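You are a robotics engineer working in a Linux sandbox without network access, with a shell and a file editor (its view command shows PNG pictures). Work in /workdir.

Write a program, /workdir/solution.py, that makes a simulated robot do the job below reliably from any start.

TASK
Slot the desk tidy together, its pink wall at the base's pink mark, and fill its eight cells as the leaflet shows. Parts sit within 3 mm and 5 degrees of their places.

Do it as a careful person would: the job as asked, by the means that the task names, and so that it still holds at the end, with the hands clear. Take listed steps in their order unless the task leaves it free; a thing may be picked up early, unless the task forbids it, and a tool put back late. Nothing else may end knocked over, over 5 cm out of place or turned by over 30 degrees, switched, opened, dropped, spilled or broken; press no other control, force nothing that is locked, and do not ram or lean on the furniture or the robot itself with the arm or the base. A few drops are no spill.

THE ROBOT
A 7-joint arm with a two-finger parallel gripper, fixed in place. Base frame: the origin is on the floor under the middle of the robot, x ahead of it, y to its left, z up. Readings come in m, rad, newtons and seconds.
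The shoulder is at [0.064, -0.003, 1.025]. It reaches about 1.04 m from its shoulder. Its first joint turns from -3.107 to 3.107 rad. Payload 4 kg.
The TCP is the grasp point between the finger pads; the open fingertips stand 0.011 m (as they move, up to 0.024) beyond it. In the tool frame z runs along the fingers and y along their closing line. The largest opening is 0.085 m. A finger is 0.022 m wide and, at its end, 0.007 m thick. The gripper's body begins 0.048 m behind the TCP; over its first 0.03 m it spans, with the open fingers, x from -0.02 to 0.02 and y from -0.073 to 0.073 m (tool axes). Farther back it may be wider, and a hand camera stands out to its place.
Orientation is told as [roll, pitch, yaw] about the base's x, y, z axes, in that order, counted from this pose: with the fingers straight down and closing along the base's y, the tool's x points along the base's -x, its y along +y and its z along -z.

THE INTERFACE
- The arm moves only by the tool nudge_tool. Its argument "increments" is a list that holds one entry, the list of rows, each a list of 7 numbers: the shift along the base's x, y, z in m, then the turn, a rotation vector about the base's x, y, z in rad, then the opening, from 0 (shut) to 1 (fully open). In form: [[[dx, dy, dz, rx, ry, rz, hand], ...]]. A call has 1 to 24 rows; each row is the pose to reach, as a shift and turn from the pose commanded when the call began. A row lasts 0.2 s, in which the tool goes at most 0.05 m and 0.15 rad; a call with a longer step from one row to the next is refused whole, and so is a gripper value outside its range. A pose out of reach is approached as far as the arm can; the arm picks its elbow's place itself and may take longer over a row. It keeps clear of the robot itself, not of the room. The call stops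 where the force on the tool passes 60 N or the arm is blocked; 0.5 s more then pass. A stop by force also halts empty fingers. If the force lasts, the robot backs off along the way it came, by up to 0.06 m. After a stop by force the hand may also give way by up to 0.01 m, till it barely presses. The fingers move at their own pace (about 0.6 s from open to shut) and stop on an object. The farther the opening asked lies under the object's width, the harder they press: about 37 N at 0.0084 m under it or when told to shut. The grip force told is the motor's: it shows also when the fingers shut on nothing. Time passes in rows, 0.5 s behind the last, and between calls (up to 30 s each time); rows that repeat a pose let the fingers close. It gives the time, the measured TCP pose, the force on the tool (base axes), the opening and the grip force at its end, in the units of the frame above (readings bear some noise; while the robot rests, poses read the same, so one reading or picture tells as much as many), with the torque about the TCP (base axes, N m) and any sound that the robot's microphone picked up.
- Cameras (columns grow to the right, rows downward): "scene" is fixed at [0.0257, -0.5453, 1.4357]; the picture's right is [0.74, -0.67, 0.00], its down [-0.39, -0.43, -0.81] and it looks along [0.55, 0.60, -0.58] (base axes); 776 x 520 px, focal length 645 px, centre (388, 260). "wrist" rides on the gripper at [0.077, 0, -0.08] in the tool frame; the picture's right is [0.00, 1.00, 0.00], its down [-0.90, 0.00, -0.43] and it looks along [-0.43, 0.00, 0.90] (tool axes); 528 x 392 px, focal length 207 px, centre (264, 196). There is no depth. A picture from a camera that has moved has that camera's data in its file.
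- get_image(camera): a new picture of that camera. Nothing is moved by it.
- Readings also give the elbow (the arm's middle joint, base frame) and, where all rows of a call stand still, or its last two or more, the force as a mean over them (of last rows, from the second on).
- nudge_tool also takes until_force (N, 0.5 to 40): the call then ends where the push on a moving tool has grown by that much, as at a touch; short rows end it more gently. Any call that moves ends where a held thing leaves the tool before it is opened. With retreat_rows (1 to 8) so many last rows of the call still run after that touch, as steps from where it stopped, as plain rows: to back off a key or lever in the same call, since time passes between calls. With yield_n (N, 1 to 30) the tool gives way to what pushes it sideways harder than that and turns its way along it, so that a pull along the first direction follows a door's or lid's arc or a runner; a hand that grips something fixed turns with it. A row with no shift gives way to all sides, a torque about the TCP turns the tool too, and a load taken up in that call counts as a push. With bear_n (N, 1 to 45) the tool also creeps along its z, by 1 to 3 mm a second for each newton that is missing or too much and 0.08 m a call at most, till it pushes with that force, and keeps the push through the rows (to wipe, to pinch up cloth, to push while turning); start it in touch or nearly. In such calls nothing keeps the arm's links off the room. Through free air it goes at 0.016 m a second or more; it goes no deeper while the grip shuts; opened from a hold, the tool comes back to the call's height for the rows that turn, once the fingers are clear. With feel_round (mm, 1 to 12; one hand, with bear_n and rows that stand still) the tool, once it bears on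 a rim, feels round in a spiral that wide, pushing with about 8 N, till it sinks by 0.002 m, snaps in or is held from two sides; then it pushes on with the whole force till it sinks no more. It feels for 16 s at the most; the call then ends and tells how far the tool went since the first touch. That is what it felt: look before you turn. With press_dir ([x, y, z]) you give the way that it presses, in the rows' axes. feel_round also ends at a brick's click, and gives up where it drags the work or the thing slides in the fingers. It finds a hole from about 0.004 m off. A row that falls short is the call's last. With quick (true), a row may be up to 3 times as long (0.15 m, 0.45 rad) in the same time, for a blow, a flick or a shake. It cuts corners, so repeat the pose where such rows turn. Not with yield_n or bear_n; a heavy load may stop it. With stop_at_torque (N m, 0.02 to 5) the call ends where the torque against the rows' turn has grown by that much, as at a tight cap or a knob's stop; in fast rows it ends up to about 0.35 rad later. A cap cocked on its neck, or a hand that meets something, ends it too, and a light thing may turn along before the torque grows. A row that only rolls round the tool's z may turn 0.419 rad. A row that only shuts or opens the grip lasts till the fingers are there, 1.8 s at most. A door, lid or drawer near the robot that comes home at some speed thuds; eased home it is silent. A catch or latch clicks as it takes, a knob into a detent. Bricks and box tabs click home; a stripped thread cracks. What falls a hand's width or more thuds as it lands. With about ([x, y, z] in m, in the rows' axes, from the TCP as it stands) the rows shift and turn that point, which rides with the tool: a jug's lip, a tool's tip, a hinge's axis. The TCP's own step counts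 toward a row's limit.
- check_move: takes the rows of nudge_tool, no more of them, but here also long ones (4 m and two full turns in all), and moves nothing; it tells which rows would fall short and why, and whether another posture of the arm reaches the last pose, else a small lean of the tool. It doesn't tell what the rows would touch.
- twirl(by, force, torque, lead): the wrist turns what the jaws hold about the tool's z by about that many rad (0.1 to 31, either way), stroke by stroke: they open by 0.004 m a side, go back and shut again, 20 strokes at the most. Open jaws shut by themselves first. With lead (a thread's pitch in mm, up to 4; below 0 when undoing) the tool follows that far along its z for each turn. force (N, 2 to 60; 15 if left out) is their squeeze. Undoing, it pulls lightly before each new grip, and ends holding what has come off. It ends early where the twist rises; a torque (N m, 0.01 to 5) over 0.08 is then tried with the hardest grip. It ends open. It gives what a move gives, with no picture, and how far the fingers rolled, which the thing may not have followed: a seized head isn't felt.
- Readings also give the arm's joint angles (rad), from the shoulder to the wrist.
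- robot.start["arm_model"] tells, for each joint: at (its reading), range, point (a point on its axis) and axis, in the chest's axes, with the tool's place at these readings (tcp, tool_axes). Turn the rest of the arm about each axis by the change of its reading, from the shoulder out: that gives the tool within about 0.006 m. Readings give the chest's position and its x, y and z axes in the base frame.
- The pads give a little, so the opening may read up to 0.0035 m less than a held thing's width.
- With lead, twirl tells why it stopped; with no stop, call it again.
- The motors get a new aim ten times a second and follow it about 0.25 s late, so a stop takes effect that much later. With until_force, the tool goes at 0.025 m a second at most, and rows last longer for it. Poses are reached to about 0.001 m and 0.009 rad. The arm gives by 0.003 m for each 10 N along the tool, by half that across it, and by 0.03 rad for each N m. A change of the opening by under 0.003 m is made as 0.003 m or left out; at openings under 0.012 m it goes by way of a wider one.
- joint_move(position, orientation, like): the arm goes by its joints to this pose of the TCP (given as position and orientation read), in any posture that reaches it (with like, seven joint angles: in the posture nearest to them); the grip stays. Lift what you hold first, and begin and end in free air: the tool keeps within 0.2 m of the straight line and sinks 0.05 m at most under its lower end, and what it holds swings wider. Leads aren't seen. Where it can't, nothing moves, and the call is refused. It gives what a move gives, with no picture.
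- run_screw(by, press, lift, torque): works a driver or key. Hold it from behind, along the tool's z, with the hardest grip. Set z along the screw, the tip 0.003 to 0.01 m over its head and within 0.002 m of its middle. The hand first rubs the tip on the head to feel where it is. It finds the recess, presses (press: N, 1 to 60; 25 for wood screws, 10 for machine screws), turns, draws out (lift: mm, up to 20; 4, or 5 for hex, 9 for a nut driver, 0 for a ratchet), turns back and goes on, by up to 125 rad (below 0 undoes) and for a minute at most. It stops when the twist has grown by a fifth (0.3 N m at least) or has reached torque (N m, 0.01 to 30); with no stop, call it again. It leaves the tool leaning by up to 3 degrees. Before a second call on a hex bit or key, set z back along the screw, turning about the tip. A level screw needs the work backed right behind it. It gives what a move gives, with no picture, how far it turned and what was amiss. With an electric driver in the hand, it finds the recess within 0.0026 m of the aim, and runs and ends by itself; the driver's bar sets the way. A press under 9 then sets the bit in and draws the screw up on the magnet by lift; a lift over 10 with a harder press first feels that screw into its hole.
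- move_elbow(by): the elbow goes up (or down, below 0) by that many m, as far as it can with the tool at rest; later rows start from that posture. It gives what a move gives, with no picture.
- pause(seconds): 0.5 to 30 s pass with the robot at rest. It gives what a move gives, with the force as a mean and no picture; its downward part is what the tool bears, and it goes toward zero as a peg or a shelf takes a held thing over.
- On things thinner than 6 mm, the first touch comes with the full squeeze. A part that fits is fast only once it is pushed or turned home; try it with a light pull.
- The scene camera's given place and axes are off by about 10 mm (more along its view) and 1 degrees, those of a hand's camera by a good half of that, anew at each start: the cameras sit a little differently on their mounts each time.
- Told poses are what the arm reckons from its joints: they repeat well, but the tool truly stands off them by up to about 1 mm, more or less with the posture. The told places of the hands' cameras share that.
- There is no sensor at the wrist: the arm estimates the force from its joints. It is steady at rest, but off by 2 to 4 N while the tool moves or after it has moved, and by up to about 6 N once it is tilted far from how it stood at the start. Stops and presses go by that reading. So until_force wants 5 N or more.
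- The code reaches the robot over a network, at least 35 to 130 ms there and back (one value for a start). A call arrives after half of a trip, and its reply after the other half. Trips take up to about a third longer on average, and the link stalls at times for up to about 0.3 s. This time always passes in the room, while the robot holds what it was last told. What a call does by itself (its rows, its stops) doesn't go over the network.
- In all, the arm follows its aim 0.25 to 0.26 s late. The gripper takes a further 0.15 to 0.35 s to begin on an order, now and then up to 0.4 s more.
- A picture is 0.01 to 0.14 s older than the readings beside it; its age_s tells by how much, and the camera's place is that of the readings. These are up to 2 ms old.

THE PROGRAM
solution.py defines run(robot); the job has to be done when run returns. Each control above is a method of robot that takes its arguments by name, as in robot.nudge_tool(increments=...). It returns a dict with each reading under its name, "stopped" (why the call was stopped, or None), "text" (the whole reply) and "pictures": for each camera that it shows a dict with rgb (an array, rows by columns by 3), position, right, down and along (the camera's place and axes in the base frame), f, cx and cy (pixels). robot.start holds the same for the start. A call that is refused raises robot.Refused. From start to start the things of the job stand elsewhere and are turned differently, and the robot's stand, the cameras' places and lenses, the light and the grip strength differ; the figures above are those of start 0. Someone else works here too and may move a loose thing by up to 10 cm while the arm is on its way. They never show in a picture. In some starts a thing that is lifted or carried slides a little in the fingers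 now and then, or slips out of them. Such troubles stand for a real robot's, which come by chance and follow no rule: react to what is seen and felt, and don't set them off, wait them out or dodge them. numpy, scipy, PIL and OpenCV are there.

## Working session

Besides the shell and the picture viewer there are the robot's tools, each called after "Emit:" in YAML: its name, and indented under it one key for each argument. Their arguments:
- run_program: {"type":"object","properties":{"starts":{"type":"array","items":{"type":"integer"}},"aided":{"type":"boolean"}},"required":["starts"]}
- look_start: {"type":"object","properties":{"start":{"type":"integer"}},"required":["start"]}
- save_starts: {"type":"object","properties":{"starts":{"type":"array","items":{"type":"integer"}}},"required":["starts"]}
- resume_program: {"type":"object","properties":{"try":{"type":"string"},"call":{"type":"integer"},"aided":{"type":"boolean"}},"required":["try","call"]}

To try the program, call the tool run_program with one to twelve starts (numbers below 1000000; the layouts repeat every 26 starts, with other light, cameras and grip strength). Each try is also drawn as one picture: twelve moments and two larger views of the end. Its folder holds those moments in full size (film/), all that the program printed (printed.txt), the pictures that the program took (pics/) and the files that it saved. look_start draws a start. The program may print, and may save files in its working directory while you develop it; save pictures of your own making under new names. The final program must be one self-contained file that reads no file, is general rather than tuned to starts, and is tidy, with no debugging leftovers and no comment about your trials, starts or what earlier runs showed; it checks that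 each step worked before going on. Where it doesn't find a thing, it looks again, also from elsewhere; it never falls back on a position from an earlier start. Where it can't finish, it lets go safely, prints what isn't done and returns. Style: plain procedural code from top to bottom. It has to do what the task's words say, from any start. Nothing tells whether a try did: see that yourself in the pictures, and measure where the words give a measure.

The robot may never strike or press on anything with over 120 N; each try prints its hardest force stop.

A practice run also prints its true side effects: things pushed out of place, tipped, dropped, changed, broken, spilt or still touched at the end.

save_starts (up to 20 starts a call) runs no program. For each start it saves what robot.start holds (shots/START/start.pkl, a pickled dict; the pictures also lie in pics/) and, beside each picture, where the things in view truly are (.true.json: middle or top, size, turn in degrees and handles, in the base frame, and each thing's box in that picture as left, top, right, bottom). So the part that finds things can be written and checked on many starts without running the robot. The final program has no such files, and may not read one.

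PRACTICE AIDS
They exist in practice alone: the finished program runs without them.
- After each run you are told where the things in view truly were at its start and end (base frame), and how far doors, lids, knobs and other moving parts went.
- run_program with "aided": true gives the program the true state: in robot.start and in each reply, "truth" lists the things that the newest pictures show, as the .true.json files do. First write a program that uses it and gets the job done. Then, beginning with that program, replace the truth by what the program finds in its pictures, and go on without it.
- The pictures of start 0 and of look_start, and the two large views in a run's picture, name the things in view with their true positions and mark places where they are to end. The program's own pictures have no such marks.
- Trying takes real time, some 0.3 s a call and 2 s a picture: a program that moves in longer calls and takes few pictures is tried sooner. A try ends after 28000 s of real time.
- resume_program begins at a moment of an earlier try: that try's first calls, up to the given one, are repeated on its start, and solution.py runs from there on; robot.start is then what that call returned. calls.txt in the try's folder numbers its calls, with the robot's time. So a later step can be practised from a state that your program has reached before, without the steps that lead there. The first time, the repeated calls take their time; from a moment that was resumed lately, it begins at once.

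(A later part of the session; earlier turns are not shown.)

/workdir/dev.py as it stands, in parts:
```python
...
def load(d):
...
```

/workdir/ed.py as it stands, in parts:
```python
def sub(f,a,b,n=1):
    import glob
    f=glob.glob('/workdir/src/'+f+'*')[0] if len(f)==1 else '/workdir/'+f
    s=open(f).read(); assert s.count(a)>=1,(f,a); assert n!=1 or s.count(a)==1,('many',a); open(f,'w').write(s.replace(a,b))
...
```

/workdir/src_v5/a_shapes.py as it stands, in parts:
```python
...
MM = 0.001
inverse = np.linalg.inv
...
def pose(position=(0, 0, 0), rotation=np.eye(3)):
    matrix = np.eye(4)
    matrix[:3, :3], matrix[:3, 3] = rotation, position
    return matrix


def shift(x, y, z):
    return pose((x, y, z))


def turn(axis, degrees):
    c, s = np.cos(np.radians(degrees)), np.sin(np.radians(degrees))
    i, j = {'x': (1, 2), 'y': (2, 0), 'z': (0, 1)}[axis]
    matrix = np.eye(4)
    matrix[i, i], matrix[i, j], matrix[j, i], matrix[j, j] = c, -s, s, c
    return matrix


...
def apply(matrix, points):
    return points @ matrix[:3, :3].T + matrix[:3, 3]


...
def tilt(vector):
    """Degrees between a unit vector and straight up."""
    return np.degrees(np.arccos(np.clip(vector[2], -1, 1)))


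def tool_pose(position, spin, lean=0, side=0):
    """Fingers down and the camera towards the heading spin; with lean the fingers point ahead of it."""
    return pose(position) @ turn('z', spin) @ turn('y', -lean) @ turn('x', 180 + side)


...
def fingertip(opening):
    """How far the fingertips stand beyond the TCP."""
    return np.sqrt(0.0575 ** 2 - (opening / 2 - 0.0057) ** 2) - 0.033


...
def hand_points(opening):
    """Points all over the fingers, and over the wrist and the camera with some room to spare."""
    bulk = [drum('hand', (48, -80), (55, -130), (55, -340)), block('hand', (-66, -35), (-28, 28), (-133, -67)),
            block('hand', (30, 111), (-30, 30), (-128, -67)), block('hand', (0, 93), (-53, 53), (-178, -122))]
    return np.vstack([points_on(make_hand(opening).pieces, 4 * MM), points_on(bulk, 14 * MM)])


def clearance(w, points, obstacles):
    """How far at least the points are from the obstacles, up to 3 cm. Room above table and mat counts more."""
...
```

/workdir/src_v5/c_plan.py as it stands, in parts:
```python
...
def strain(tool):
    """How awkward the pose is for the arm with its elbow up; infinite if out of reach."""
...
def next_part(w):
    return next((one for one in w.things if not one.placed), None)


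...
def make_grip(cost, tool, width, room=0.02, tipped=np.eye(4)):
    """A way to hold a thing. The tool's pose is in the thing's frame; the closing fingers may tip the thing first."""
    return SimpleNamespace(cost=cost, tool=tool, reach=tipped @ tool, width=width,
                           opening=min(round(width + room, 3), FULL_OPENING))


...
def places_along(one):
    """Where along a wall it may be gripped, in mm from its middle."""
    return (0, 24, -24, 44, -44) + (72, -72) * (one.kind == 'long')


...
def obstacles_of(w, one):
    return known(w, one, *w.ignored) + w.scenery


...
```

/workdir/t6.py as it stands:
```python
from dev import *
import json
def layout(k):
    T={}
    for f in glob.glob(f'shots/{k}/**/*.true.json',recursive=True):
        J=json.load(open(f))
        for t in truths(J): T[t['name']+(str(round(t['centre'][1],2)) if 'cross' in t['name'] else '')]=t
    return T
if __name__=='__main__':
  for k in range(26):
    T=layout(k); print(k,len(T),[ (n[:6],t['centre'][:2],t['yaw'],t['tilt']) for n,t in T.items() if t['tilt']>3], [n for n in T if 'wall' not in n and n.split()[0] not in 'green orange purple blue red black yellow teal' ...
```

```bash
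cd /workdir && for f in build.py ed.py dev.py tail.py u7.py u8.py u9.py r9.py x_stop.py x_drop.py st.py; do echo "=== $f"; cat $f; done
```

```text
=== build.py
import glob,sys,base64,os
src=''.join(open(f).read() for f in sorted(glob.glob('/workdir/src/*.py')))
open('/workdir/sol.py','w').write(src)
a=sys.argv[1:]
if a[:1]==['final']: open('/workdir/solution.py','w').write(src); sys.exit()
extra=''; res=None
for x in a:
    if x.endswith('.pkl'): res=(int(os.path.basename(x)[1:-4]),base64.b64encode(open(x,'rb').read()).decode())
    elif x.endswith('.py'): extra=open(x).read()
open('/workdir/solution.py','w').write(src+f'\n_EXTRA={extra!r}\n_RESUME={res!r}\n'+open('/workdir/tail.py').read())
=== ed.py
def sub(f,a,b,n=1):
    import glob
    f=glob.glob('/workdir/src/'+f+'*')[0] if len(f)==1 else '/workdir/'+f
    s=open(f).read(); assert s.count(a)>=1,(f,a); assert n!=1 or s.count(a)==1,('many',a); open(f,'w').write(s.replace(a,b))
def func(f,name,new):
    """replace a whole top-level function"""
    import glob,re
    f=glob.glob('/workdir/src/'+f+'*')[0]; s=open(f).read()
    m=re.search(r'^def '+name+r'\(.*?(?=\n\n\n|\n?\Z)',s,re.S|re.M); assert m,name
    new=new.strip('\n')
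    open(f,'w').write(s[:m.start()]+new+s[m.end():] if new else s[:m.start()-3]+s[m.end():])
=== dev.py
import pickle,glob,time,sys,os
import numpy as np,cv2
np.set_printoptions(suppress=True,precision=2,linewidth=190)
SRC=''.join(open(f).read() for f in sorted(glob.glob('/workdir/src/*.py')))
open('/workdir/sol.py','w').write(SRC)
from sol import *
def truths(t): return t['things'] if isinstance(t,dict) else t
def load(d):
    L=pickle.load(open(d+'/log.pkl','rb'))
    V=[make_view(p,r['grip_width']) for c,p,r,t in L if c=='wrist']
    off=np.mean([v.told[:3,3]-l[2]['position'] for v,l in zip(V,[l for l in L if l[0]=='wrist'])],0)
    w=SimpleNamespace(offset=off,mount=MOUNT.copy(),balance=np.ones(3))
    T={}
    for l in L:
        for t in truths(l[3]): T[t['name']+(str(round(t['centre'][1],2)) if 'cross' in t['name'] else '')]=t
    return w,V,T
def draw(w,view,group,others=[],sc=2,span=2):
    im=np.clip(shade(w,view,'rgb'),0,255).astype(np.uint8); im=cv2.resize(im,None,fx=sc,fy=sc,interpolation=cv2.INTER_CUBIC)
    fr=cv2.resize(shade(w,view,'free'),None,fx=sc,fy=sc); im[(fr>0.2)&(fr<0.8)]=(255,255,0)
    for g in group:
        P,px,n,c=outline(w,view,[g],[o for o in group+others if o is not g])
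        if not len(P): continue
        o,s=find_edges(w,view,px,n,c,span)
        for q,oo,ss in zip(px,o,s):
            cv2.circle(im,tuple(np.round((q+.5)*sc-.5).astype(int).tolist()),1 if sc>2 else 0,(0,255,255) if ss>0.35 and abs(oo)<1 else (255,0,0),-1)
    return im
def save(ims,cols=2,name='v/m.png'):
    h=max(i.shape[0] for i in ims); wd=max(i.shape[1] for i in ims); W=np.zeros((h*((len(ims)+cols-1)//cols),wd*cols,3),np.uint8)
    for k,i in enumerate(ims): W[k//cols*h:k//cols*h+i.shape[0],k%cols*wd:k%cols*wd+i.shape[1]]=i
    cv2.imwrite('/workdir/'+name,W[...,::-1])
kit=make_items
def true_scene(T,P):
    S=[]; b=make_base(); b.pose=P; S.append(b)
    for c,h in (('pink',40),('yellow',52),('teal',64)):
        t=T[f'long {c} wall']; o=make_long_wall(c,h); o.pose=shift(*t['centre'][:2],0.755)@turn('z',90); S.append(o)
    for k,(n,t) in enumerate([(n,t) for n,t in T.items() if 'cross' in n]):
        o=make_cross_wall(k); o.pose=shift(*t['centre'][:2],0.746); S.append(o)
    for o in kit():
        t=[t for n,t in T.items() if n.split()[0]==o.colour and 'wall' not in n][0]; o.true=t
        if t['foot_top_z'][1]-t['foot_top_z'][0]<0.05:
            o.lying=True; o.pose=shift(*t['centre'])@turn('z',(t['yaw']+180 if o.kind=='box' else 180+(t['yaw']%180-90)))@turn('y',90)@shift(0,0,-o.top/2)
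        else: o.lying=False; o.pose=shift(*t['centre'])@turn('z',t['yaw'])@shift(0,0,-o.top/2)
        S.append(o)
    return S

def crop(w,v,o,oth,sc=5,half=45):
    c=project(w,v,apply(o.pose,o.middle)).astype(int); im=draw(w,v,[o],oth,sc=sc); im=np.pad(im,((half*sc,)*2,(half*sc,)*2,(0,0)))
    c=np.clip(c,0,[527,391]); return im[c[1]*sc:(c[1]+2*half)*sc,c[0]*sc:(c[0]+2*half)*sc]

def rec_of(d):
    d=glob.glob(f'/workdir/runs/{d:03d}_*')[0] if isinstance(d,int) else d
    R=pickle.load(open(d+'/rec.pkl','rb')); return d,[r for r in R if not isinstance(r[2],str)]
class Run:
    """Views and states of a recorded try."""
    def __init__(s,d,first=0):
        s.d,s.R=rec_of(d); s.first=first
    def pic(s,n,cam='wrist'):
        p=dict(s.R[n-s.first][2]['pictures'][cam]); F=sorted(glob.glob(f'{s.d}/pics/*_{cam}.png'),key=lambda f:int(os.path.basename(f).split('_')[0])); K=[k for k in s.looks() if cam in s.R[k-s.first][2]['pictures']]
        p['rgb']=cv2.imread(F[len(F)-len(K)+K.index(n)])[...,::-1].copy(); return p
    def view(s,n): return make_view(s.pic(n),s.R[n-s.first-1][2].get('grip_width',0.085))
    def looks(s): return [n+s.first for n,r in enumerate(s.R) if r[0]=='get_image']
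    def states(s): return sorted(int(os.path.basename(f)[1:-4]) for f in glob.glob(s.d+'/w*.pkl'))
    def w(s,n): return pickle.load(open(f'{s.d}/w{n}.pkl','rb'))
class Halt(Exception): pass
class Replay:
    Refused=KeyError
    def __init__(s,run,n=0): s.run=run; s.n=n; s.start=run.R[n-run.first][2]
    def __getattr__(s,name):
        def call(**kw):
            s.n+=1
            if s.n-s.run.first>=len(s.run.R): raise Halt('end of record')
            nm,_,r=s.run.R[s.n-s.run.first]
            if nm!=name: raise Halt(f'diverged at {s.n}: {name} for {nm}')
            r=dict(r)
            if name=='get_image': r['pictures']={kw['camera']:s.run.pic(s.n,kw['camera'])}
            return r
        return call
def byname(w,n): return [o for o in w.things if o.name.startswith(n)][0]
def wire(w,v,things,sc=3,im=None,col=(0,255,0)):
    im=cv2.resize(np.clip(v.rgb*w.balance*1.2,0,255).astype(np.uint8),None,fx=sc,fy=sc,interpolation=cv2.INTER_CUBIC) if im is None else im
    for o in things:
        for p in o.pieces:
            for q in project(w,v,apply(o.pose,p.corners)): cv2.circle(im,tuple(np.round((q+.5)*sc-.5).astype(int).tolist()),2,col,-1)
    return im
def cut(im,c,sc,hw,hh=None):
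    hh=hh or hw; im=np.pad(im,((hh*sc,)*2,(hw*sc,)*2,(0,0))); c=np.clip(np.array(c).astype(int),0,[527,391]); return im[c[1]*sc:(c[1]+2*hh)*sc,c[0]*sc:(c[0]+2*hw)*sc]
import sol
def replay(r,n,hook=None,fn=None):
    """Re-runs a recorded try from a saved state; hook(name,call,w,args,result) after each refit."""
    w=r.w(n); w.robot=Replay(r,n); old={}
    def wrap(name):
        f=old[name]=getattr(sol,name)
        def g(w,*a,**k):
            res=f(w,*a,**k)
            if hook: hook(name,w.robot.n,w,a,res)
            return res
        setattr(sol,name,g)
    for name in ('refit_held','refit_tidy','refit_loose','misfit'): wrap(name)
    try: (fn or sol.work)(w)
    except Halt as e: pass
    finally:
        for k,f in old.items(): setattr(sol,k,f)
    return w
=== tail.py


# ======== development wrapper
import pickle as _pk, time as _tm, traceback as _tb, sys as _sys
np.set_printoptions(suppress=True, precision=1, linewidth=200)
_L = []; _W = [None]; _S = dict(n=0, truth={}, rec=[], depth=0)
def _log(*a):
    _L.append(f"{_S['n']:4d} " + ' ' * _S['depth'] + ' '.join(str(x) for x in a))
class _Rec:
    def __init__(s, robot): s._r = robot; s.start = robot.start; s.Refused = robot.Refused; _S['rec'].append(('start', {}, s._strip(robot.start)))
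    def _strip(s, r): return {k: ({c: {a: b for a, b in p.items() if a != 'rgb'} for c, p in v.items()} if k == 'pictures' else v) for k, v in r.items()}
    def __getattr__(s, name):
        def call(**kw):
            try: r = getattr(s._r, name)(**kw)
            except Exception as e:
                _log('REFUSED', name, e); _S['rec'].append((name, kw, str(e))); raise
            _S['n'] += 1; _S['rec'].append((name, kw, s._strip(r)))
            t = r.get('truth')
            if t: _S['truth'] = t['things'] if isinstance(t, dict) else t
            if r.get('stopped'): _log('STOP', r['stopped'][:150])
            for l in r.get('text', '').split('\n'):
                if l.split(':')[0] not in r and not l.startswith('joints allow') and name == 'nudge_tool' and not r.get('stopped'): _log('TEXT', l[:170])
            return r
        return call
def _true(one):
    if one is None or one.pose is None or not _S['truth']: return ''
    c = apply(one.pose, one.middle)
    T = [t for t in _S['truth'] if (('cross' in t['name']) if one.kind == 'cross' else one.colour in t['name'].split()[:2] and ('wall' in t['name']) == (one.kind == 'long'))]
    if not T: return 'notruth'
    t = min(T, key=lambda t: np.linalg.norm(c - t['centre']))
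    return f"err{(c - t['centre']) * 1000} tilt {tilt(one.pose[:3, 2]):.1f}/{t['tilt']} yaw {heading(one.pose[:, 0]):.1f}/{t['yaw']}"
def _six(m): v = untwist(m); return np.r_[v[:3] * 1000, np.degrees(v[3:])]
def _wrap(name, pre=None, post=None):
    if name not in globals(): return
    f = globals()[name]
    def g(*a, **k):
        keep = pre(*a, **k) if pre else None
        _S['depth'] += 1
        try: r = f(*a, **k)
        except Setback as e:
            if getattr(e, 'said', 0) == 0: _log('SETBACK', e); e.said = 1
            raise
        finally: _S['depth'] -= 1
        if post: post(r, keep, *a, **k)
        return r
    globals()[name] = g
def _save(w):
    r, w.robot = w.robot, None
    try: _pk.dump(w, open(f"w{_S['n']}.pkl", 'wb'))
    finally: w.robot = r
def _adv(w, one): _W[0] = w; _save(w); _log('== ADVANCE', one.name, 't', w.reply['clock'], 'cpu', round(_tm.process_time()))
def _drv(r, k, w, way, touch=None, **kw):
    e = _six(inverse(way[-1]) @ measured(w)); d = (measured(w)[:3, 3] - way[-1][:3, 3]) * 1000
    if touch or not r or np.abs(e[:3]).max() > 1.5 or np.abs(e[3:]).max() > 0.8:
        _log('drive', r, 'touch', touch, 'miss', d, e[3:], 'F', np.array(w.reply['contact_force']), 'w', w.reply['grip_width'], *(['J', np.array(w.reply['joint angles'])] if not r and not touch else []))
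def _pick(w, one, way):
    g = way.grip.tool
    _log('pick', one.name, 'at', way.start[:3, 3] * 1000, 'grip', g[:3, 3] * 1000, 'lean', round(tilt(-g[:3, 2])), 'spin', round(np.degrees(to_numbers(way.start @ way.grip.reach)[5])), 'open', way.grip.opening, 'seat' if way.seating else ('move', (way.goal[:3, 3] * 1000).round().tolist(), round(tilt(way.goal[:3, 2]))), 'handtilt', round(tilt(-(way.start @ way.grip.reach)[:3, 2])))
def _loc(r, k, w, *a, **kw):
    for o in k: _log('located', o.name, None if o.pose is None else apply(o.pose, o.middle) * 1000, _true(o))
def _mis(r, k, w, one):
    _log('misfit', one.name, round(r[0], 2), _six(inverse(r[1] @ pose(one.middle)) @ one.pose @ pose(one.middle)), _true(one))
_wrap('advance', _adv)
_wrap('drive', None, _drv)
_wrap('approach', _pick)
_wrap('press_home', lambda w, o: _log('PRESS', o.name))
_wrap('recover', lambda w: _log('RECOVER'))
_wrap('put_aside', lambda w: _log('ASIDE'))
_wrap('refind_tidy', lambda w, *a: w.base.pose, lambda r, k, w, *a: _log('refind', _six(inverse(k) @ w.base.pose)[[0, 1, 2, 5]]))
_wrap('survey', lambda w, one: _log('SURVEY', one.name))
_wrap('inspect_all', lambda w, p: (_save(w), _log('== INSPECT', len(p), 't', w.reply['clock'], 'cpu', round(_tm.process_time()))))
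_wrap('locate', lambda w, *a, **k: [o for o in w.things if o.pose is None], _loc)
for _n in ('search', 'hunt'): _wrap(_n, None, lambda r, k, w, v, one, *a, _n=_n: _log(_n, one.name, sorted([round(float(x[0]), 2) for x in r])[::-1][:8]))
for _n in ('slot_long_wall', 'slot_cross_wall', 'fill_cell'): _wrap(_n, None, lambda r, k, w, seat, *a, _n=_n: _log('insert' if r else 'NOT IN', round(height_over(w, w.base.pose @ seat) * 1000, 1)))
_wrap('calibrate', None, lambda r, k, w, v, *a: len(v) > 6 and _log('calibrate', len(v), round(r, 2), w.base.pose[:3, 3] * 1000, round(heading(w.base.pose[:, 0]), 2)))
_wrap('set_opening', None, lambda r, k, w, o, *a: (o == 0 or not r) and _log('grip', r, w.reply['grip_width'], w.reply['grasp_force']))
_wrap('refit_loose', lambda w, v, one: one.pose, lambda r, k, w, v, one: _log('loose', one.name, round(r, 2), _six(inverse(k) @ one.pose), _true(one)))
_wrap('refit_held', lambda w, *a: w.grip, lambda r, k, w, *a: _log('held', round(r, 2), _six(k @ inverse(w.grip)), _true(w.held)))
_wrap('refit_tidy', lambda w, *a: w.base.pose, lambda r, k, w, *a: _log('tidy', round(r, 2), _six(inverse(k) @ w.base.pose)[[0, 1, 2, 5]]))
_wrap('misfit', None, _mis)
_wrap('best_fit', None, lambda r, k, w, v, one, o, st, sl, *a: _sys._getframe(2).f_code.co_name == 'inspect' and _log('inspect', one.name, round(r, 2)))
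_wrap('coverage', None, lambda r, k, w, v, one, *a: _sys._getframe(2).f_code.co_name in ('<listcomp>', 'notice_moved') and r[1] > 300 and r[0] < 0.5 and _log('LOWCOVER', one.name, round(r[0], 2), round(r[1])))
exec(_EXTRA)
_run = run
def run(robot):
    try:
        if _RESUME:
            w = _pk.loads(__import__('base64').b64decode(_RESUME[1])); _S['n'] = _RESUME[0]; [vars(w).setdefault(k, []) for k in ('ignored', 'reserved')]; [vars(o).setdefault('presses', 0) for o in w.things]; w.random = np.random.default_rng(0); [vars(r).update(vars(thing('rack','rack','wood',[block('wood',(-31,41),(-11.5,11.5),(0,16))])) | dict(pose=r.pose)) for r in w.scenery[5:]]; w.scenery[1] = make_scenery(w, w.scenery[0].pose, *(2000 * w.scenery[0].corners.max(0)[:2]))[1]; w.robot = _Rec(robot); work(w); attempt(w, recover)
        else: _run(_Rec(robot))
    except BaseException:
        _log(_tb.format_exc()); print("CRASH", _L[-1][-200:] if "SystemExit" not in _L[-1] else "")
    finally:
        open('log.txt', 'w').write('\n'.join(_L) + '\n'); _pk.dump(_S['rec'], open('rec.pkl', 'wb'))
=== u7.py
"""poses of the real cases -> worlds.pkl"""
from dev import *
C=pickle.load(open('cases.pkl','rb')); W={}
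for i in (0,1,2,3,4,7,8,13,14,15,16,31,33,36,38,45,46,47):
    c=C[i]; w=c['w']; o=byname(w,c['name']); w.random=np.random.default_rng(1)
    locate(w,c['views'],0.35,True); W[i]=w; print(i,c['d'],o.name,None if o.pose is None else (apply(o.pose,o.middle)*1000,tilt(o.pose[:3,2])),flush=True)
    c['views']=None
pickle.dump(W,open('worlds.pkl','wb'))
=== u8.py
from s3 import *
W=pickle.load(open('worlds.pkl','rb')); ims=[]
for i in [int(a) for a in sys.argv[1:]] or W:
    w=W[i]; o=next_part(w); o.moves=1
    if o.pose is None: continue
    ims.append(cv2.resize(top(w,o),None,fx=.5,fy=.5,interpolation=cv2.INTER_AREA)); t0=time.time(); tl=round(tilt(o.pose[:3,2]))
    print(i,o.name,tl,' '.join(x.replace('][',' @') for x in chain(w,o,True)),f'{time.time()-t0:.0f}s',flush=True)
save(ims,4)
=== u9.py
from s3 import *
W=pickle.load(open('worlds.pkl','rb'))
def show(w,o,grips,n=6):
    obs=obstacles_of(w,o); R=[]
    for g in grips:
        for t in turns_of(o):
            p=o.pose@t@g.reach
            if abs(p[2,1])>=0.8 or p[2,2]>=-0.45 or strain(p)==np.inf: continue
            H=apply(p,hand_points(g.opening)); c=[(round(clearance(w,H,[q])*1000,1),q.name) for q in obs]
            R.append((min(c),np.round(g.tool[:3,3]*1000),round(tilt(-p[:3,2])),round(g.opening*1000),round(g.cost,1)))
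    for r in sorted(R,key=lambda r:-r[0][0])[:n]: print('  ',float(r[0][0]),r[0][1],*r[1:])
for i in map(int,sys.argv[1:]):
    w=W[i]; o=next_part(w); print(i,'edge'); show(w,o,edge_grips(o,o.top_edge,places_along(o)+(-54,))); print('span'); show(w,o,span_grips(o))
=== r9.py
"""Monte Carlo: can a fallen wall be stood up?"""
from t8 import *
import re

def fine(o): P=points_on(o.pieces,0.002)*(1,0,1); return np.vstack([P+(0,0.0025,0),P-(0,0.0025,0)])
def hits(w,o):
    P=apply(o.pose,fine(o))
    for q in known(w,o)+w.scenery[2:]:
        h=apply(inverse(q.pose),P)@q.planes[:,:3].T+q.planes[:,3]
        if (np.maximum.reduceat(h,q.firsts,axis=1)<-0.0003).any(): return True
    return P[:,2].min()<0.7455
def case(R,mode):
    k=R.choice([x for x in range(26) if x!=17]); w,P=world(k); j=R.integers(8); o=P[j]
    for q in P[:j]: q.pose=w.base.pose@q.seat; q.placed=True
    home=o.pose; a=o.pose[:3,3]; b=(w.base.pose@o.seat)[:3,3]; yaw=heading(o.seat[:,0]); o.moves=1
    for _ in range(300):
        if mode=='mat':
            c=a+(b-a)*R.random()**2+R.normal(0,0.035,3); o.pose=shift(c[0],c[1],0.749)@turn('z',yaw+R.normal(0,20))@turn('x',R.choice([90,-90]))@pose(-o.middle)
            if beyond_mat(w,c)>-0.01: continue
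        elif mode=='rack':
            c=a+R.normal(0,0.03,3)*np.abs(home[:3,:3]@[0.3,1,0]); o.pose=shift(c[0],c[1],0.771)@turn('z',yaw+R.normal(0,5))@turn('x',R.choice([90,-90]))@pose(-o.middle)
            near=[abs(apply(inverse(r.pose),c)[1]) for r in w.scenery[2:] if abs(apply(inverse(r.pose),c)[0])<0.045]
            if not near or not (min(near)<0.01 or sorted(near+[1])[1]<0.04): continue
        else:
            s=R.choice([1,-1]); up=R.choice([0,180]); o.pose=shift(*a[:2],0)@turn('z',yaw)@shift(R.normal(0,0.008),s*R.uniform(0.012,0.04),0)@turn('x',R.choice([1,-1])*R.uniform(25,45))@turn('x',up)@(turn('y',14) if up and o.kind=='cross' else np.eye(4))
            Q=apply(o.pose,o.corners); low=Q[Q[:,2].argmin()]; foot=apply(o.pose,apply(o.top_edge,np.zeros(3)) if up else np.zeros(3))
            o.pose=shift(*(o.pose[:2,3]-foot[:2]),0.746-low[2])@o.pose
        if not hits(w,o): return k,w,o
for it in range(int(sys.argv[2])) if __name__=="__main__" else []:
    mode=sys.argv[3:][it%len(sys.argv[3:])]; c=case(np.random.default_rng([int(sys.argv[1]),it]),mode)
    if not c: continue
    k,w,o=c; c=apply(o.pose,o.middle); tl=round(tilt(o.pose[:3,2]))
    t0=time.time(); line=chain(w,o,False); print(it,mode,k,w.base.pose[:2,3],o.name,tl,((c-w.base.pose[:3,3])[:2]).round(2),f'{time.time()-t0:.0f}s',' '.join(re.sub(r'\[.*','',x) if x[:4]!='FAIL' else 'FAIL' for x in line)[:200],flush=True)
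=== x_stop.py
# practice only: stops once the current part is in
def work(w):
    one=next_part(w); one.moves=min(one.moves,3)
    while not w.held and not one.placed and one.moves<14: attempt(w,advance,one)
=== x_drop.py
# practice only: lets go of each part once on its way, to exercise the recovery
KINDS=('long','cross'); LAST=9
_pick0=pick; _dropped=set(); _rng=[None]
def pick(w,one,way):
    _pick0(w,one,way)
    if _rng[0] is None: _rng[0]=np.random.default_rng(int(w.reply['clock']*1000))
    R=_rng[0]
    if one.kind in KINDS and one.name not in _dropped and R.random()<0.7:
        _dropped.add(one.name)
        goal=way.goal@w.grip; up=upright_path(w,w.aim); down=upright_path(w,goal)[::-1]
        path=[p for a,b in zip(up,up[1:]) for p in between(a,b,0.02)]+[raised(w,p,load_of(w)) for p in between(up[-1],down[0],0.02)]
        k=R.integers(2,len(path)); drive(w,path[:k+1]); _log('LETGO',one.name,k,len(path))
        set_opening(w,way.grip.width+0.012); set_opening(w,0,0.0001); check_grip(w)
def work(w):
    while not w.held:
        one=next_part(w)
        if not one or one is w.base or one.moves>=MOST_MOVES or (LAST<17 and one is w.things[LAST]): return
        attempt(w,advance,one)
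=== st.py
import re,sys,glob,numpy as np
def nums(s): return np.array([float(x) for x in s.split()])
for d in sorted(sum([glob.glob(f'runs/{a}*') for a in sys.argv[1:]],[])):
    print('##',d); cur=''; fin=False; worst=(0,'')
    for l in open(d+'/log.txt'):
        l=re.sub(' +',' ',l.rstrip()); show=False
        if 'ADVANCE' in l: cur=' '.join(l.split()[3:6]).replace(' t','')
        m=re.search(r'held ([\d.]+) \[(.*?)\]',l)
        if m:
            v=nums(m[2]); show=np.abs(v[:3]).max()>2.5 or np.abs(v[3:]).max()>2 or float(m[1])<0.25
            e=re.search(r'err\[(.*?)\]',l)
            if e and np.abs(nums(e[1])*[1,1,.7]).max()>2.3: show=True
        m=re.search(r'loose .*? ([\d.]+) \[(.*?)\]',l)
        if m: v=nums(m[2]); show=np.abs(v[:3]).max()>6 or float(m[1])<0.3
        m=re.search(r'refind \[(.*?)\]',l)
        if m: show=np.abs(nums(m[1])).max()>3
        m=re.search(r'tidy ([\d.]+) \[(.*?)\]',l)
        if m: show=False
        m=re.search(r'inspect .* ([\d.]+)$',l)
        if m: show=float(m[1])<0.25
        m=re.search(r'misfit .*? ([\d.]+) \[',l)
        if m: show=0.6<float(m[1])<5 and not (3<float(m[1]) and 'cross' in l)
        m=re.search(r'LOWCOVER .* ([\d.]+) \d+',l)
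        if m: show=float(m[1])<0.35
        m=re.search(r'insert (-?[\d.]+)',l) if 'cross' not in cur else None
        if m: show=abs(float(m[1]))>2.5
        if re.search('SETBACK|PRESS|.move., |.drag., |LETGO|NOT IN|ASIDE|REFUSED|Traceback|Error|grip False|TEXT',l) or (('located' in l or 'hunt' in l or 'search' in l) and cur) or ('located' in l and 'None' in l): show=True
        if 'STOP' in l and 'as much as was asked' not in l and 'left' not in l: show=True
        if show: print(cur,'|',l[:140])
    print('   end',l[:100])
```

```bash
cd /workdir && for f in s3.py t8.py u3.py; do echo "=== $f"; cat $f; done; time python u8.py
```

```text
=== s3.py
from r9 import *
def top(w,o,extra=[]):
    im=np.full((500,800,3),255,np.uint8); b=w.base.pose[:2,3]
    def px(P): return np.column_stack([400-(P[:,1]-b[1])*850,200-(P[:,0]-b[0])*850]).astype(np.int32)
    C=dict(wood=(200,160,110),white=(200,200,200),pink=(255,100,180),yellow=(230,210,0),teal=(0,160,160),green=(0,170,0),orange=(255,120,0),purple=(130,0,200),blue=(0,0,255),red=(255,0,0),black=(0,0,0))
    cv2.polylines(im,[cv2.convexHull(px(apply(w.scenery[0].pose,w.scenery[0].corners)))],True,(0,0,0))
    for q in w.scenery[2:]+known(w):
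        cv2.fillConvexPoly(im,cv2.convexHull(px(apply(q.pose,q.corners))),C[q.colour])
    cv2.polylines(im,[cv2.convexHull(px(apply(o.pose,o.corners)))],True,(255,0,0),2)
    cv2.circle(im,tuple(px(apply(o.pose@o.top_edge,np.zeros((1,3))))[0].tolist()),4,(255,0,0),-1)
    return im[:420]
if __name__=='__main__':
  ims=[]
  for a in sys.argv[1:]:
    seed,it,mode=a.split(','); k,w,o=case(np.random.default_rng([int(seed),int(it)]),mode); p0=o.pose
    line=chain(w,o,False,5); print(a,k,o.name,' '.join(line)); im=top(w,o); p1=o.pose; o.pose=p0; im=(im//2+top(w,o)//2); ims.append(im)
  save(ims,2)
=== t8.py
from dev import *
from t6 import layout
def world(k):
    T=layout(k); pk=T['long pink wall']['centre']; bx,by=pk[0]-0.025,pk[1]-0.285
    w=SimpleNamespace(table=0.74,mat=0.746,held=None,ignored=[],reserved=[]); w.base=make_base(); w.base.pose=shift(bx,by,0.761); w.base.placed=True
    P=make_parts(); w.things=[w.base]+P
    for o in P:
        if o.kind=='long': o.pose=shift(*T[f'long {o.colour} wall']['centre'][:2],0.755)@turn('z',90)
        elif o.kind=='cross': o.pose=shift(bx+0.075,by-0.135-0.05*int(o.name[-1]),0.746)
        else:
            t=[t for n,t in T.items() if n.split()[0]==o.colour and 'wall' not in n][0]
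            if t['tilt']>45:
                want=180 if t['centre'][0]<0.5 else -90
                a=want+(t['yaw']-want+45)%90-45
                o.pose=shift(*t['centre'])@turn('z',a)@turn('y',90)@shift(0,0,-o.top/2)
            else: o.pose=shift(*t['centre'])@turn('y',-t['tilt'])@turn('z',t['yaw'])@shift(0,0,-o.top/2)
    w.scenery=make_scenery(w,shift(bx,by,0.746),318,836)
    return w,P
def desc(w,o,way):
    s,G,e,seat=way.start,way.grip,way.goal,way.seating; g=G.tool; ob=known(w,o)+w.scenery
    a=clearance(w,apply(s@G.reach,hand_points(G.opening)),ob); b=clearance(w,apply(e@g,hand_points(slight_opening(o) if seat else G.opening)),ob)
    n=to_numbers(s@G.reach); m=to_numbers(e@g)
    return f"{o.name[:6] if o.kind!='cross' else 'X'}{'' if seat else '>'+('s' if tilt(e[:3,2])<30 else 't' if tilt(e[:3,2])>120 else 'l')+'>'}[{g[0,3]*1000:.0f},{(o.top-g[2,3])*1000:.0f},L{tilt(-g[:3,2]):.0f} o{G.opening*1000:.0f} s{np.degrees(n[5]):.0f}/{np.degrees(m[5]):.0f} c{a*1000:.0f}/{b*1000:.1f}]"
def chain(w,o,show,its=12):
    line=[]
    for it in range(its):
        o.moves+=1; m,way=plan_next(w,o)
        if not way:
            if o.moves==1: continue
            line.append('FAIL '+o.name); break
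        seat=way.seating
        if not seat or show or line: line.append(desc(w,m,way)+('' if seat else str((way.goal[:2,3]-w.base.pose[:2,3]).round(2).tolist())))
        m.pose=way.goal
        if m.is_wall and not way.seating and not standing(m):
            if 1:
                c=apply(m.pose,m.middle); z=0.771 if tilt(m.pose[:3,2])<120 else 0.749
                m.pose=shift(c[0],c[1],z)@turn('z',heading(m.pose[:,0]))@turn('x',90*np.sign(m.pose[2,1]))@pose(-m.middle)
        if seat: o.placed=True; break
    else: line.append('LOOP')
    return line
if __name__=='__main__':
  for k in map(int,sys.argv[1:]):
    w,P=world(k); t0=time.time(); line=[]
    n=[len(lookouts(w,w.base.pose[:,3],L)) for L in (CLOSE_LOOKS,ROUND_LOOKS,WIDE_LOOKS)]
    for o in P:
        line+=chain(w,o,k==0)
        o.pose=w.base.pose@o.seat
    print(k,round(time.time()-t0),n,' '.join(line),flush=True)
=== u3.py
from dev import *
ims=[]
for s in sys.argv[1:]:
    s,n=s.split(':'); r=Run(glob.glob(f'runs/*{s}')[-1]); n=int(n)
    w=r.w([k for k in r.states() if k>=n][0]); o=next_part(w); L=[k for k in r.looks() if k<=n][-4:]
    for k in (L[0],L[1],L[3]):
        v=r.view(k); p=o.pose if o.pose is not None else o.last_seen
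        im=wire(w,v,[o] if o.pose is not None else [],sc=2); ims.append(cut(im,project(w,v,apply(p,o.middle)),2,120,85))
save(ims,3)
0 cross wall 5 13 X[6,7,L0 o26 s-1/0 c11/-2.5] 0s
1 pink wall 6 pink w[0,3,L0 o26 s90/90 c15/13.0] 0s
2 teal wall 0 teal w[0,3,L0 o26 s90/90 c24/23.5] 0s
3 cross wall 1 13 X[6,7,L0 o26 s-2/0 c30/-2.5] 0s
4 cross wall 2 0 X[6,7,L0 o26 s0/0 c30/-2.5] 0s
7 yellow wall 6 yellow[0,3,L0 o26 s90/90 c27/23.5] 0s
8 teal wall 90 orange>s>[-3,9,L12 o56 s66/60 c30/30.0 @-0.04, 0.37] teal w>l>[72,36,L90 o85 s91/0 c12/19.5 @0.03, 0.28] teal w>s>[0,-10,L0 o29 s0/90 c9/30.0 @-0.13, 0.03] teal w[0,3,L0 o26 s90/90 c30/23.5] 4s
13 cross wall 5 0 X[6,7,L0 o26 s-0/0 c11/-2.5] 0s
14 pink wall 142 pink w>t>[72,59,L180 o28 s90/90 c10/18.1 @-0.12, 0.03] pink w>l>[0,20,L90 o56 s90/90 c8/12.7 @0.04, 0.32] pink w>s>[24,-10,L0 o29 s90/90 c7/30.0 @-0.13, 0.0] pink w[0,3,L0 o26 s90/90 c30/13.0] 3s
15 teal wall 0 teal w[0,3,L0 o26 s90/90 c24/23.5] 0s
16 teal wall 90 teal w>s>[72,-10,L0 o29 s90/0 c14/30.0 @-0.02, 0.4] teal w[0,3,L0 o26 s0/90 c30/23.5] 0s
31 cross wall 3 54 X>s>[40,-6,L14 o27 s2/90 c3/21.4 @0.13, -0.04] X>s>[-3,5,L14 o29 s-9/-60 c19/19.2 @-0.1, -0.26] X[6,7,L0 o26 s-60/0 c17/-2.5] 2s
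33 cross wall 3 90 X>l>[0,41,L90 o71 s-7/-97 c6/4.6 @0.05, 0.29] X>s>[-3,5,L14 o29 s76/90 c7/24.8 @-0.13, 0.07] X[6,7,L0 o26 s-90/1 c30/-2.5] 1s
36 teal wall 90 FAIL teal wall 2s
38 cross wall 4 90 X>l>[-24,44,L90 o65 s8/97 c4/4.0 @0.07, -0.29] blue b>s>[0,9,L0 o56 s-5/60 c12/28.1 @-0.12, 0.37] X>s>[-45,16,L14 o29 s-76/90 c3/30.0 @-0.15, -0.08] X[6,7,L0 o26 s-90/-0 c30/-2.5] 2s
45 cross wall 1 54 X>s>[6,7,L0 o26 s0/60 c19/30.0 @-0.1, 0.19] X>s>[40,-6,L14 o28 s4/-90 c5/30.0 @-0.1, -0.35] X>s>[-3,5,L14 o29 s-9/90 c19/21.3 @0.15, -0.04] X[6,7,L0 o26 s90/-0 c22/-2.5] 5s
46 cross wall 1 54 X>s>[40,-6,L14 o28 s4/-90 c5/30.0 @-0.1, -0.35] X>s>[-3,5,L14 o29 s-9/90 c19/21.3 @0.15, -0.04] X[6,7,L0 o26 s90/-0 c22/-2.5] 2s
47 cross wall 1 54 X>s>[-3,5,L14 o29 s-9/90 c7/21.3 @0.15, -0.04] X[6,7,L0 o26 s90/-0 c22/-2.5] 0s
real	0m22.038s
user	0m22.088s
sys	0m0.144s
```

```bash
cd /workdir && cat > v1.py <<'E'
"""random search over general pinch grips for leaning walls"""
from s3 import *
W=pickle.load(open('worlds.pkl','rb')); R=np.random.default_rng(0)
def mk(o,x,d,spin,lean,ang,room,off):
    hinge=o.top_edge@shift(x*MM,0,-(d-4.5)*MM)
    tool=hinge@tool_pose((0,0,-4.5*MM),spin,lean)@shift(0,0,-fingertip(o.width))
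    return make_grip(0,tool,o.width,room*MM,hinge@turn('x',ang)@shift(0,off*MM,0)@inverse(hinge))
def overlap(o,g):
    P=np.array([(a,0,b) for a in np.arange(-10,11,2) for b in np.arange(1,30,2)])*MM; P[:,2]=fingertip(o.width)-P[:,2]
    h=apply(g.tool,P)@o.planes[:,:3].T+o.planes[:,3]
    return 4*(np.maximum.reduceat(h,o.firsts,axis=1)<0).any(1).sum()
for i in map(int,sys.argv[1:]):
    w=W[i]; o=next_part(w); obs=obstacles_of(w,o); out=[]
    for x,d,spin,lean,ang,room in itertools.product((-54,-48,-40,40,48,54),(14,20,26),(0,180),(30,45,60,75),(-50,-35,-20,0,20,35,50),(12,20)):
        g=mk(o,x,d,spin,lean,ang,room+abs(ang)/15,0); p=o.pose@g.reach
        if abs(p[2,1])>=0.8 or p[2,2]>=-0.4 or strain(p)==np.inf: continue
        H=apply(p,hand_points(g.opening)); c=clearance(w,H,obs)
        if c>0.0015: out.append((round(c*1000,1),round(clearance(w,H,[o])*1000,1),overlap(o,g),x,d,spin,lean,ang,room,round(tilt(-p[:3,2]))))
    print(i,len(out))
    for r in sorted(out,reverse=True)[:14]: print('  ',*map(float,r))
E
time python v1.py 31 45
```

```text
31 21
   8.7 -2.9 368.0 -54.0 26.0 0.0 30.0 -50.0 12.0 38.0
   7.3 -2.8 296.0 -54.0 26.0 0.0 45.0 -35.0 12.0 56.0
   7.2 -2.9 468.0 -48.0 26.0 0.0 30.0 -50.0 12.0 38.0
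   6.2 -2.8 416.0 -48.0 26.0 0.0 45.0 -35.0 12.0 56.0
   5.5 -2.9 368.0 -54.0 26.0 0.0 30.0 -35.0 12.0 42.0
   4.7 -2.3 368.0 -54.0 26.0 0.0 30.0 -50.0 20.0 38.0
   4.6 -2.9 468.0 -48.0 26.0 0.0 30.0 -35.0 12.0 42.0
   3.9 -2.4 340.0 -54.0 20.0 0.0 30.0 -50.0 12.0 38.0
   3.9 -2.9 608.0 -40.0 26.0 0.0 30.0 -50.0 12.0 38.0
   3.8 -2.3 468.0 -48.0 26.0 0.0 30.0 -50.0 20.0 38.0
   3.5 0.4 296.0 -54.0 26.0 0.0 45.0 -35.0 20.0 56.0
   3.3 -2.9 608.0 -40.0 26.0 0.0 30.0 -35.0 12.0 42.0
   3.0 -2.4 412.0 -48.0 20.0 0.0 30.0 -50.0 12.0 38.0
   2.9 -2.8 588.0 -40.0 26.0 0.0 45.0 -35.0 12.0 56.0
45 0
real	0m1.634s
user	0m1.689s
sys	0m0.089s
```

```bash
cd /workdir && python - <<'E'
from ed import *
sub('c',"return (0, 24, -24, 44, -44) + (72, -72) * (one.kind == 'long')","return (0, 24, -24, 44, -44) + ((72, -72) if one.kind == 'long' else (54, -54))")
E
python u9.py 31 33 38 45 46; python u8.py 31 33 38 45 46 47
```

```text
31 edge
   -0.1 cross wall 4 [50.  0. 75.] 9 29 6.7
   -1.5 cross wall 4 [-45.   0.  51.] 9 29 5.0
   -1.7 cross wall 4 [40.  0. 73.] 9 29 5.0
   -1.8 cross wall 4 [-66.   0.  43.] 50 27 6.7
   -1.8 cross wall 4 [-66.   0.  43.] 50 27 6.7
   -2.0 cross wall 4 [-66.   0.  43.] 42 28 7.2
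span
   2.5 black box [-54.  20.  19.] 36 58 2.8
   2.5 black box [-54.  20.  19.] 36 50 3.8
   2.0 rack [-46.  18.  20.] 41 58 3.8
   1.2 rack [-46.  18.  20.] 41 50 4.8
   -0.8 cross wall 4 [48. 13. 32.] 45 84 3.8
   -1.0 rack [ 0. 18. 26.] 36 71 1.0
33 edge
   5.9 rack [-55.   0.  49.] 40 29 6.7
   5.9 rack [-55.   0.  49.] 40 29 6.7
   -0.6 rack [21.  0. 68.] 40 29 2.7
   -1.4 mat [-56.   0.  45.] 48 29 6.0
   -1.4 mat [-66.   0.  43.] 48 29 7.7
   -1.4 mat [-66.   0.  43.] 48 29 7.7
span
   6.4 rack [24. 17. 29.] 0 76 1.8
   6.2 rack [ 0. 18. 26.] 0 71 1.0
   5.5 rack [-24.  19.  23.] 0 65 1.8
   5.0 rack [-44.  20.  21.] 0 60 2.5
   5.0 rack [-54.  20.  19.] 0 58 2.8
   4.8 rack [-54.  11.  23.] 16 58 4.8
38 edge
   6.8 mat [-55.   0.  49.] 40 29 6.7
   6.8 mat [-55.   0.  49.] 40 29 6.7
   -0.6 rack [-45.   0.  51.] 40 29 5.0
   -3.2 rack [40.  0. 73.] 40 29 5.0
   -3.8 slope [50.  0. 75.] 40 29 6.7
   -4.2 mat [29.  0. 67.] 48 29 6.0
span
   5.9 rack [-54. -20.  19.] 0 50 3.8
   5.5 rack [-54. -20.  19.] 0 58 2.8
   5.3 rack [ 24. -17.  29.] 0 76 1.8
   5.0 rack [ -0. -18.  26.] 0 71 1.0
   4.8 cross wall 5 [ 48. -13.  32.] 25 76 4.8
   4.6 mat [-54. -11.  23.] 16 58 4.8
45 edge
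   -0.0 cross wall 2 [50.  0. 75.] 10 29 6.7
   -1.5 cross wall 2 [-45.   0.  51.] 10 29 5.0
   -1.6 cross wall 2 [40.  0. 73.] 10 29 5.0
   -2.2 cross wall 2 [50.  0. 75.] 22 28 6.2
   -2.4 cross wall 2 [39.  0. 69.] 51 27 6.7
   -2.4 cross wall 2 [-55.  -0.  49.] 36 27 5.7
span
   1.5 rack [-46.  18.  20.] 40 58 3.8
   0.7 rack [-46.  18.  20.] 40 50 4.8
   0.4 cross wall 2 [48. 13. 32.] 45 84 3.8
   -0.3 slope [44.  3. 32.] 20 81 4.5
   -0.5 cross wall 2 [38. 14. 31.] 45 81 3.5
   -1.0 cross wall 2 [24.  5. 30.] 20 76 3.8
46 edge
   -0.0 cross wall 2 [50.  0. 75.] 10 29 6.7
   -1.5 cross wall 2 [-45.   0.  51.] 10 29 5.0
   -1.6 cross wall 2 [40.  0. 73.] 10 29 5.0
   -2.1 cross wall 2 [50.  0. 75.] 36 27 5.7
   -2.2 cross wall 2 [50.  0. 75.] 22 28 6.2
   -2.4 cross wall 2 [39.  0. 69.] 51 27 6.7
span
   1.5 rack [-46.  18.  20.] 40 58 3.8
   0.7 rack [-46.  18.  20.] 40 50 4.8
   0.4 cross wall 2 [48. 13. 32.] 45 84 3.8
   -0.3 slope [44.  3. 32.] 20 81 4.5
   -0.5 cross wall 2 [38. 14. 31.] 45 81 3.5
   -1.0 cross wall 2 [24.  5. 30.] 20 76 3.8
31 cross wall 3 54 X>s>[40,-6,L14 o27 s2/90 c3/21.4 @0.13, -0.04] X>s>[-3,5,L14 o29 s-9/-60 c19/19.2 @-0.1, -0.26] X[6,7,L0 o26 s-60/0 c17/-2.5] 3s
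33 cross wall 3 90 X>s>[-55,18,L14 o29 s-14/-60 c6/23.8 @-0.07, -0.35] X[6,7,L0 o26 s-60/1 c25/-2.5] 0s
38 cross wall 4 90 X>s>[-55,18,L14 o29 s15/90 c7/30.0 @-0.15, 0.03] X[6,7,L0 o26 s90/-0 c30/-2.5] 0s
45 cross wall 1 54 X>s>[50,-8,L14 o27 s2/-90 c4/30.0 @-0.1, -0.35] X>s>[-3,5,L14 o29 s-9/90 c19/21.3 @0.15, -0.04] X[6,7,L0 o26 s90/-0 c22/-2.5] 2s
46 cross wall 1 54 X>s>[40,-6,L14 o28 s4/-90 c5/30.0 @-0.1, -0.35] X>s>[-3,5,L14 o29 s-9/90 c19/21.3 @0.15, -0.04] X[6,7,L0 o26 s90/-0 c22/-2.5] 2s
47 cross wall 1 54 X>s>[-3,5,L14 o29 s-9/90 c7/21.3 @0.15, -0.04] X[6,7,L0 o26 s90/-0 c22/-2.5] 0s
```

```bash
cd /workdir && sed -n '/ADVANCE cross wall 1/,$p' runs/033_start311/log.txt | grep -v LOWCOVER | cut -c1-190 | head -90
```

```text
  94 == ADVANCE cross wall 1 t 186.9 cpu 36
  94  pick cross wall 1 at [ 610.9 -124.2  745.5] grip [ 5.5  0.  60. ] lean 0 spin 0 open 0.026 seat handtilt 0
  97   loose cross wall 1 0.74 [-0.8 -0.1  0.1 -0.1  0.   0.1] 
  99   loose cross wall 1 0.76 [-0.  -0.2  0.1 -0.  -0.  -0. ] 
 100  drive True touch 9 miss [ 0.1 -0.1  0.2] [-0.1 -0.2  0. ] F [ 1.9 -1.   0.7] w 0.0265
 101  grip True 0.0059 20.4
 102    STOP stopped in row 5: the held thing left the tool; the commanded pose is now the measured one
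 102    SETBACK the cross wall 1 slipped out of the fingers
 102 RECOVER
 105   tidy 0.74 [-0.1 -0.4 -0.   0.1]
 105   tidy 0.74 [ 0.3  1.2 -0.   0.1]
 105   tidy 0.27 [-0.  0.  0. -0.]
 105   tidy 0.27 [-0. -0.  0.  0.]
 105   tidy 0.0 [0. 0. 0. 0.]
 105  refind [-0.1 -0.7 -0.   0.1]
 105 == ADVANCE cross wall 1 t 202.7 cpu 38
 105  SURVEY cross wall 1
 115   tidy 0.88 [ 0.2  0.5  0.  -0. ]
 115    search cross wall 1 [0.2, 0.19, 0.19, 0.18, 0.18, 0.18, 0.16, 0.12]
 115    hunt cross wall 1 [0.83, 0.22, 0.19, 0.19]
 115   located cross wall 1 [ 616.7 -149.2  783. ] 
 115  misfit cross wall 1 75.11 [  84.4 -208.8  -11.4   54.2    0.8    2.1] 
 115 == ADVANCE cross wall 1 t 219.8 cpu 45
 115  pick cross wall 3 at [ 610.8 -224.8  746.3] grip [ 5.5  0.  60. ] lean 0 spin 0 open 0.026 ('move', [430.0, 246.0, 746.0], 0) handtilt 0
 118   loose cross wall 3 0.74 [-0.3  0.3 -0.1  0.1  0.1 -0. ] 
 120   loose cross wall 3 0.78 [ 0.2 -0.1  0.  -0.1  0.  -0. ] 
 121  drive True touch 9 miss [ 0.1 -0.3  0.2] [-0.2 -0.1  0.2] F [0.4 0.8 0.5] w 0.0265
 122  grip True 0.0059 20.3
 123   STOP stopped in row 5: the held thing left the tool; the commanded pose is now the measured one
 123   SETBACK the cross wall 3 slipped out of the fingers
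 123 RECOVER
 126   tidy 0.71 [-0.4  0.2 -0.   0. ]
 126   tidy 0.73 [ 0.1 -0.1 -0.   0. ]
 126   tidy 0.27 [0. 0. 0. 0.]
 126   tidy 0.26 [0. 0. 0. 0.]
 126   tidy 0.0 [ 0. -0.  0.  0.]
 126  refind [-0.4  0.2 -0.   0. ]
 126 == ADVANCE cross wall 1 t 247.9 cpu 51
 126  SURVEY cross wall 3
 136   tidy 0.79 [ 0.4  0.1  0.  -0. ]
 136    search cross wall 3 [0.2, 0.19, 0.18, 0.17, 0.02, 0.01, 0.0, 0.0]
 136    hunt cross wall 3 [0.8, 0.8, 0.22, 0.22]
 136   located cross wall 3 [ 613.3 -248.6  783. ] 
 136  misfit cross wall 1 75.2 [  84.4 -209.1  -11.4   54.2    0.8    2.1] 
 136 == ADVANCE cross wall 1 t 265.1 cpu 57
 136  pick cross wall 2 at [ 611.3 -174.5  746.3] grip [40.2  0.  72.8] lean 14 spin 4 open 0.028 ('move', [430.0, -286.0, 746.0], 0) handtilt 38
 139   loose cross wall 2 0.33 [-1.5  1.   0.1  1.3 -0.4 -0.2] 
 141   loose cross wall 2 0.54 [-0.2 -0.2 -1.1  2.1  0.6  0.5] 
 142  drive True touch 9 miss [-0.  -0.1  0.3] [-0.2 -0.1  0. ] F [ 2.  -1.6  1.3] w 0.0281
 145  grip False 0.014 20.2
 146  drive True touch 20 miss [0.8 0.2 0.4] [ 0.1  0.1 -0.1] F [-0.1  0.  -1.3] w 0.0059
 147  grip True 0.0059 20.7
 148   STOP stopped in row 4: the held thing left the tool; the commanded pose is now the measured one
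 148   SETBACK the cross wall 2 slipped out of the fingers
 148 RECOVER
 151   tidy 0.71 [-0.3  0.1 -0.   0. ]
 151   tidy 0.7 [ 0.2  1.7 -0.  -0. ]
 151   tidy 0.26 [ 0.  0.  0. -0.]
 151   tidy 0.28 [ 0.  0.  0. -0.]
 151   tidy 0.0 [ 0.  0.  0. -0.]
 151  refind [-0.3  0.1 -0.   0. ]
 151 == ADVANCE cross wall 1 t 296.4 cpu 61
 151  SURVEY cross wall 2
 161   tidy 0.89 [ 0.4 -0.5  0.   0. ]
 161    search cross wall 2 [0.29, 0.26, 0.23, 0.21, 0.21, 0.2, 0.19, 0.15]
 161    hunt cross wall 2 [0.22, 0.19, 0.18, 0.15]
 161   located cross wall 2 None 
 173   tidy 0.85 [-0. -0.  0.  0.]
 173    search cross wall 2 [0.29, 0.28, 0.27, 0.27, 0.21, 0.13, 0.04, 0.02]
 173    hunt cross wall 2 [0.24, 0.22, 0.18, 0.18]
 173   located cross wall 2 [ 626.9 -166.3  784.2] 
 173  misfit cross wall 1 75.07 [  84.1 -208.8  -11.4   54.2    0.7    2.1] 
 173 == ADVANCE cross wall 1 t 337.1 cpu 77
 173  pick cross wall 1 at [ 615.8 -122.1  763.4] grip [-2.5  0.  62.1] lean 14 spin -9 open 0.029 ('move', [682.0, 22.0, 746.0], 0) handtilt 10
 176   loose cross wall 1 0.48 [ 8.1  6.2  6.5 24.3 -3.3  1.7] 
 176   SETBACK the cross wall 1 is not where it was
 176 RECOVER
 179   tidy 0.72 [-0.1  0.4 -0.  -0. ]
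 179   tidy 0.7 [ 0.5 -0.  -0.  -0.1]
 179   tidy 0.27 [0. 0. 0. 0.]
 179   tidy 0.27 [ 0.  0.  0. -0.]
 179   tidy 0.0 [ 0.  0.  0. -0.]
 179  refind [-0.1  0.4 -0.  -0. ]
 179 == ADVANCE cross wall 1 t 355.9 cpu 79
 179  SURVEY cross wall 1
 189   tidy 0.89 [-0.  -0.2  0.  -0. ]
 189    search cross wall 1 [0.17, 0.17, 0.13, 0.08, 0.02, 0.01, 0.0, 0.0]
 189    hunt cross wall 1 [0.19, 0.19, 0.17, 0.13]
 189   located cross wall 1 None 
 201   tidy 0.84 [ 0.1 -0.   0.1  0. ]
```

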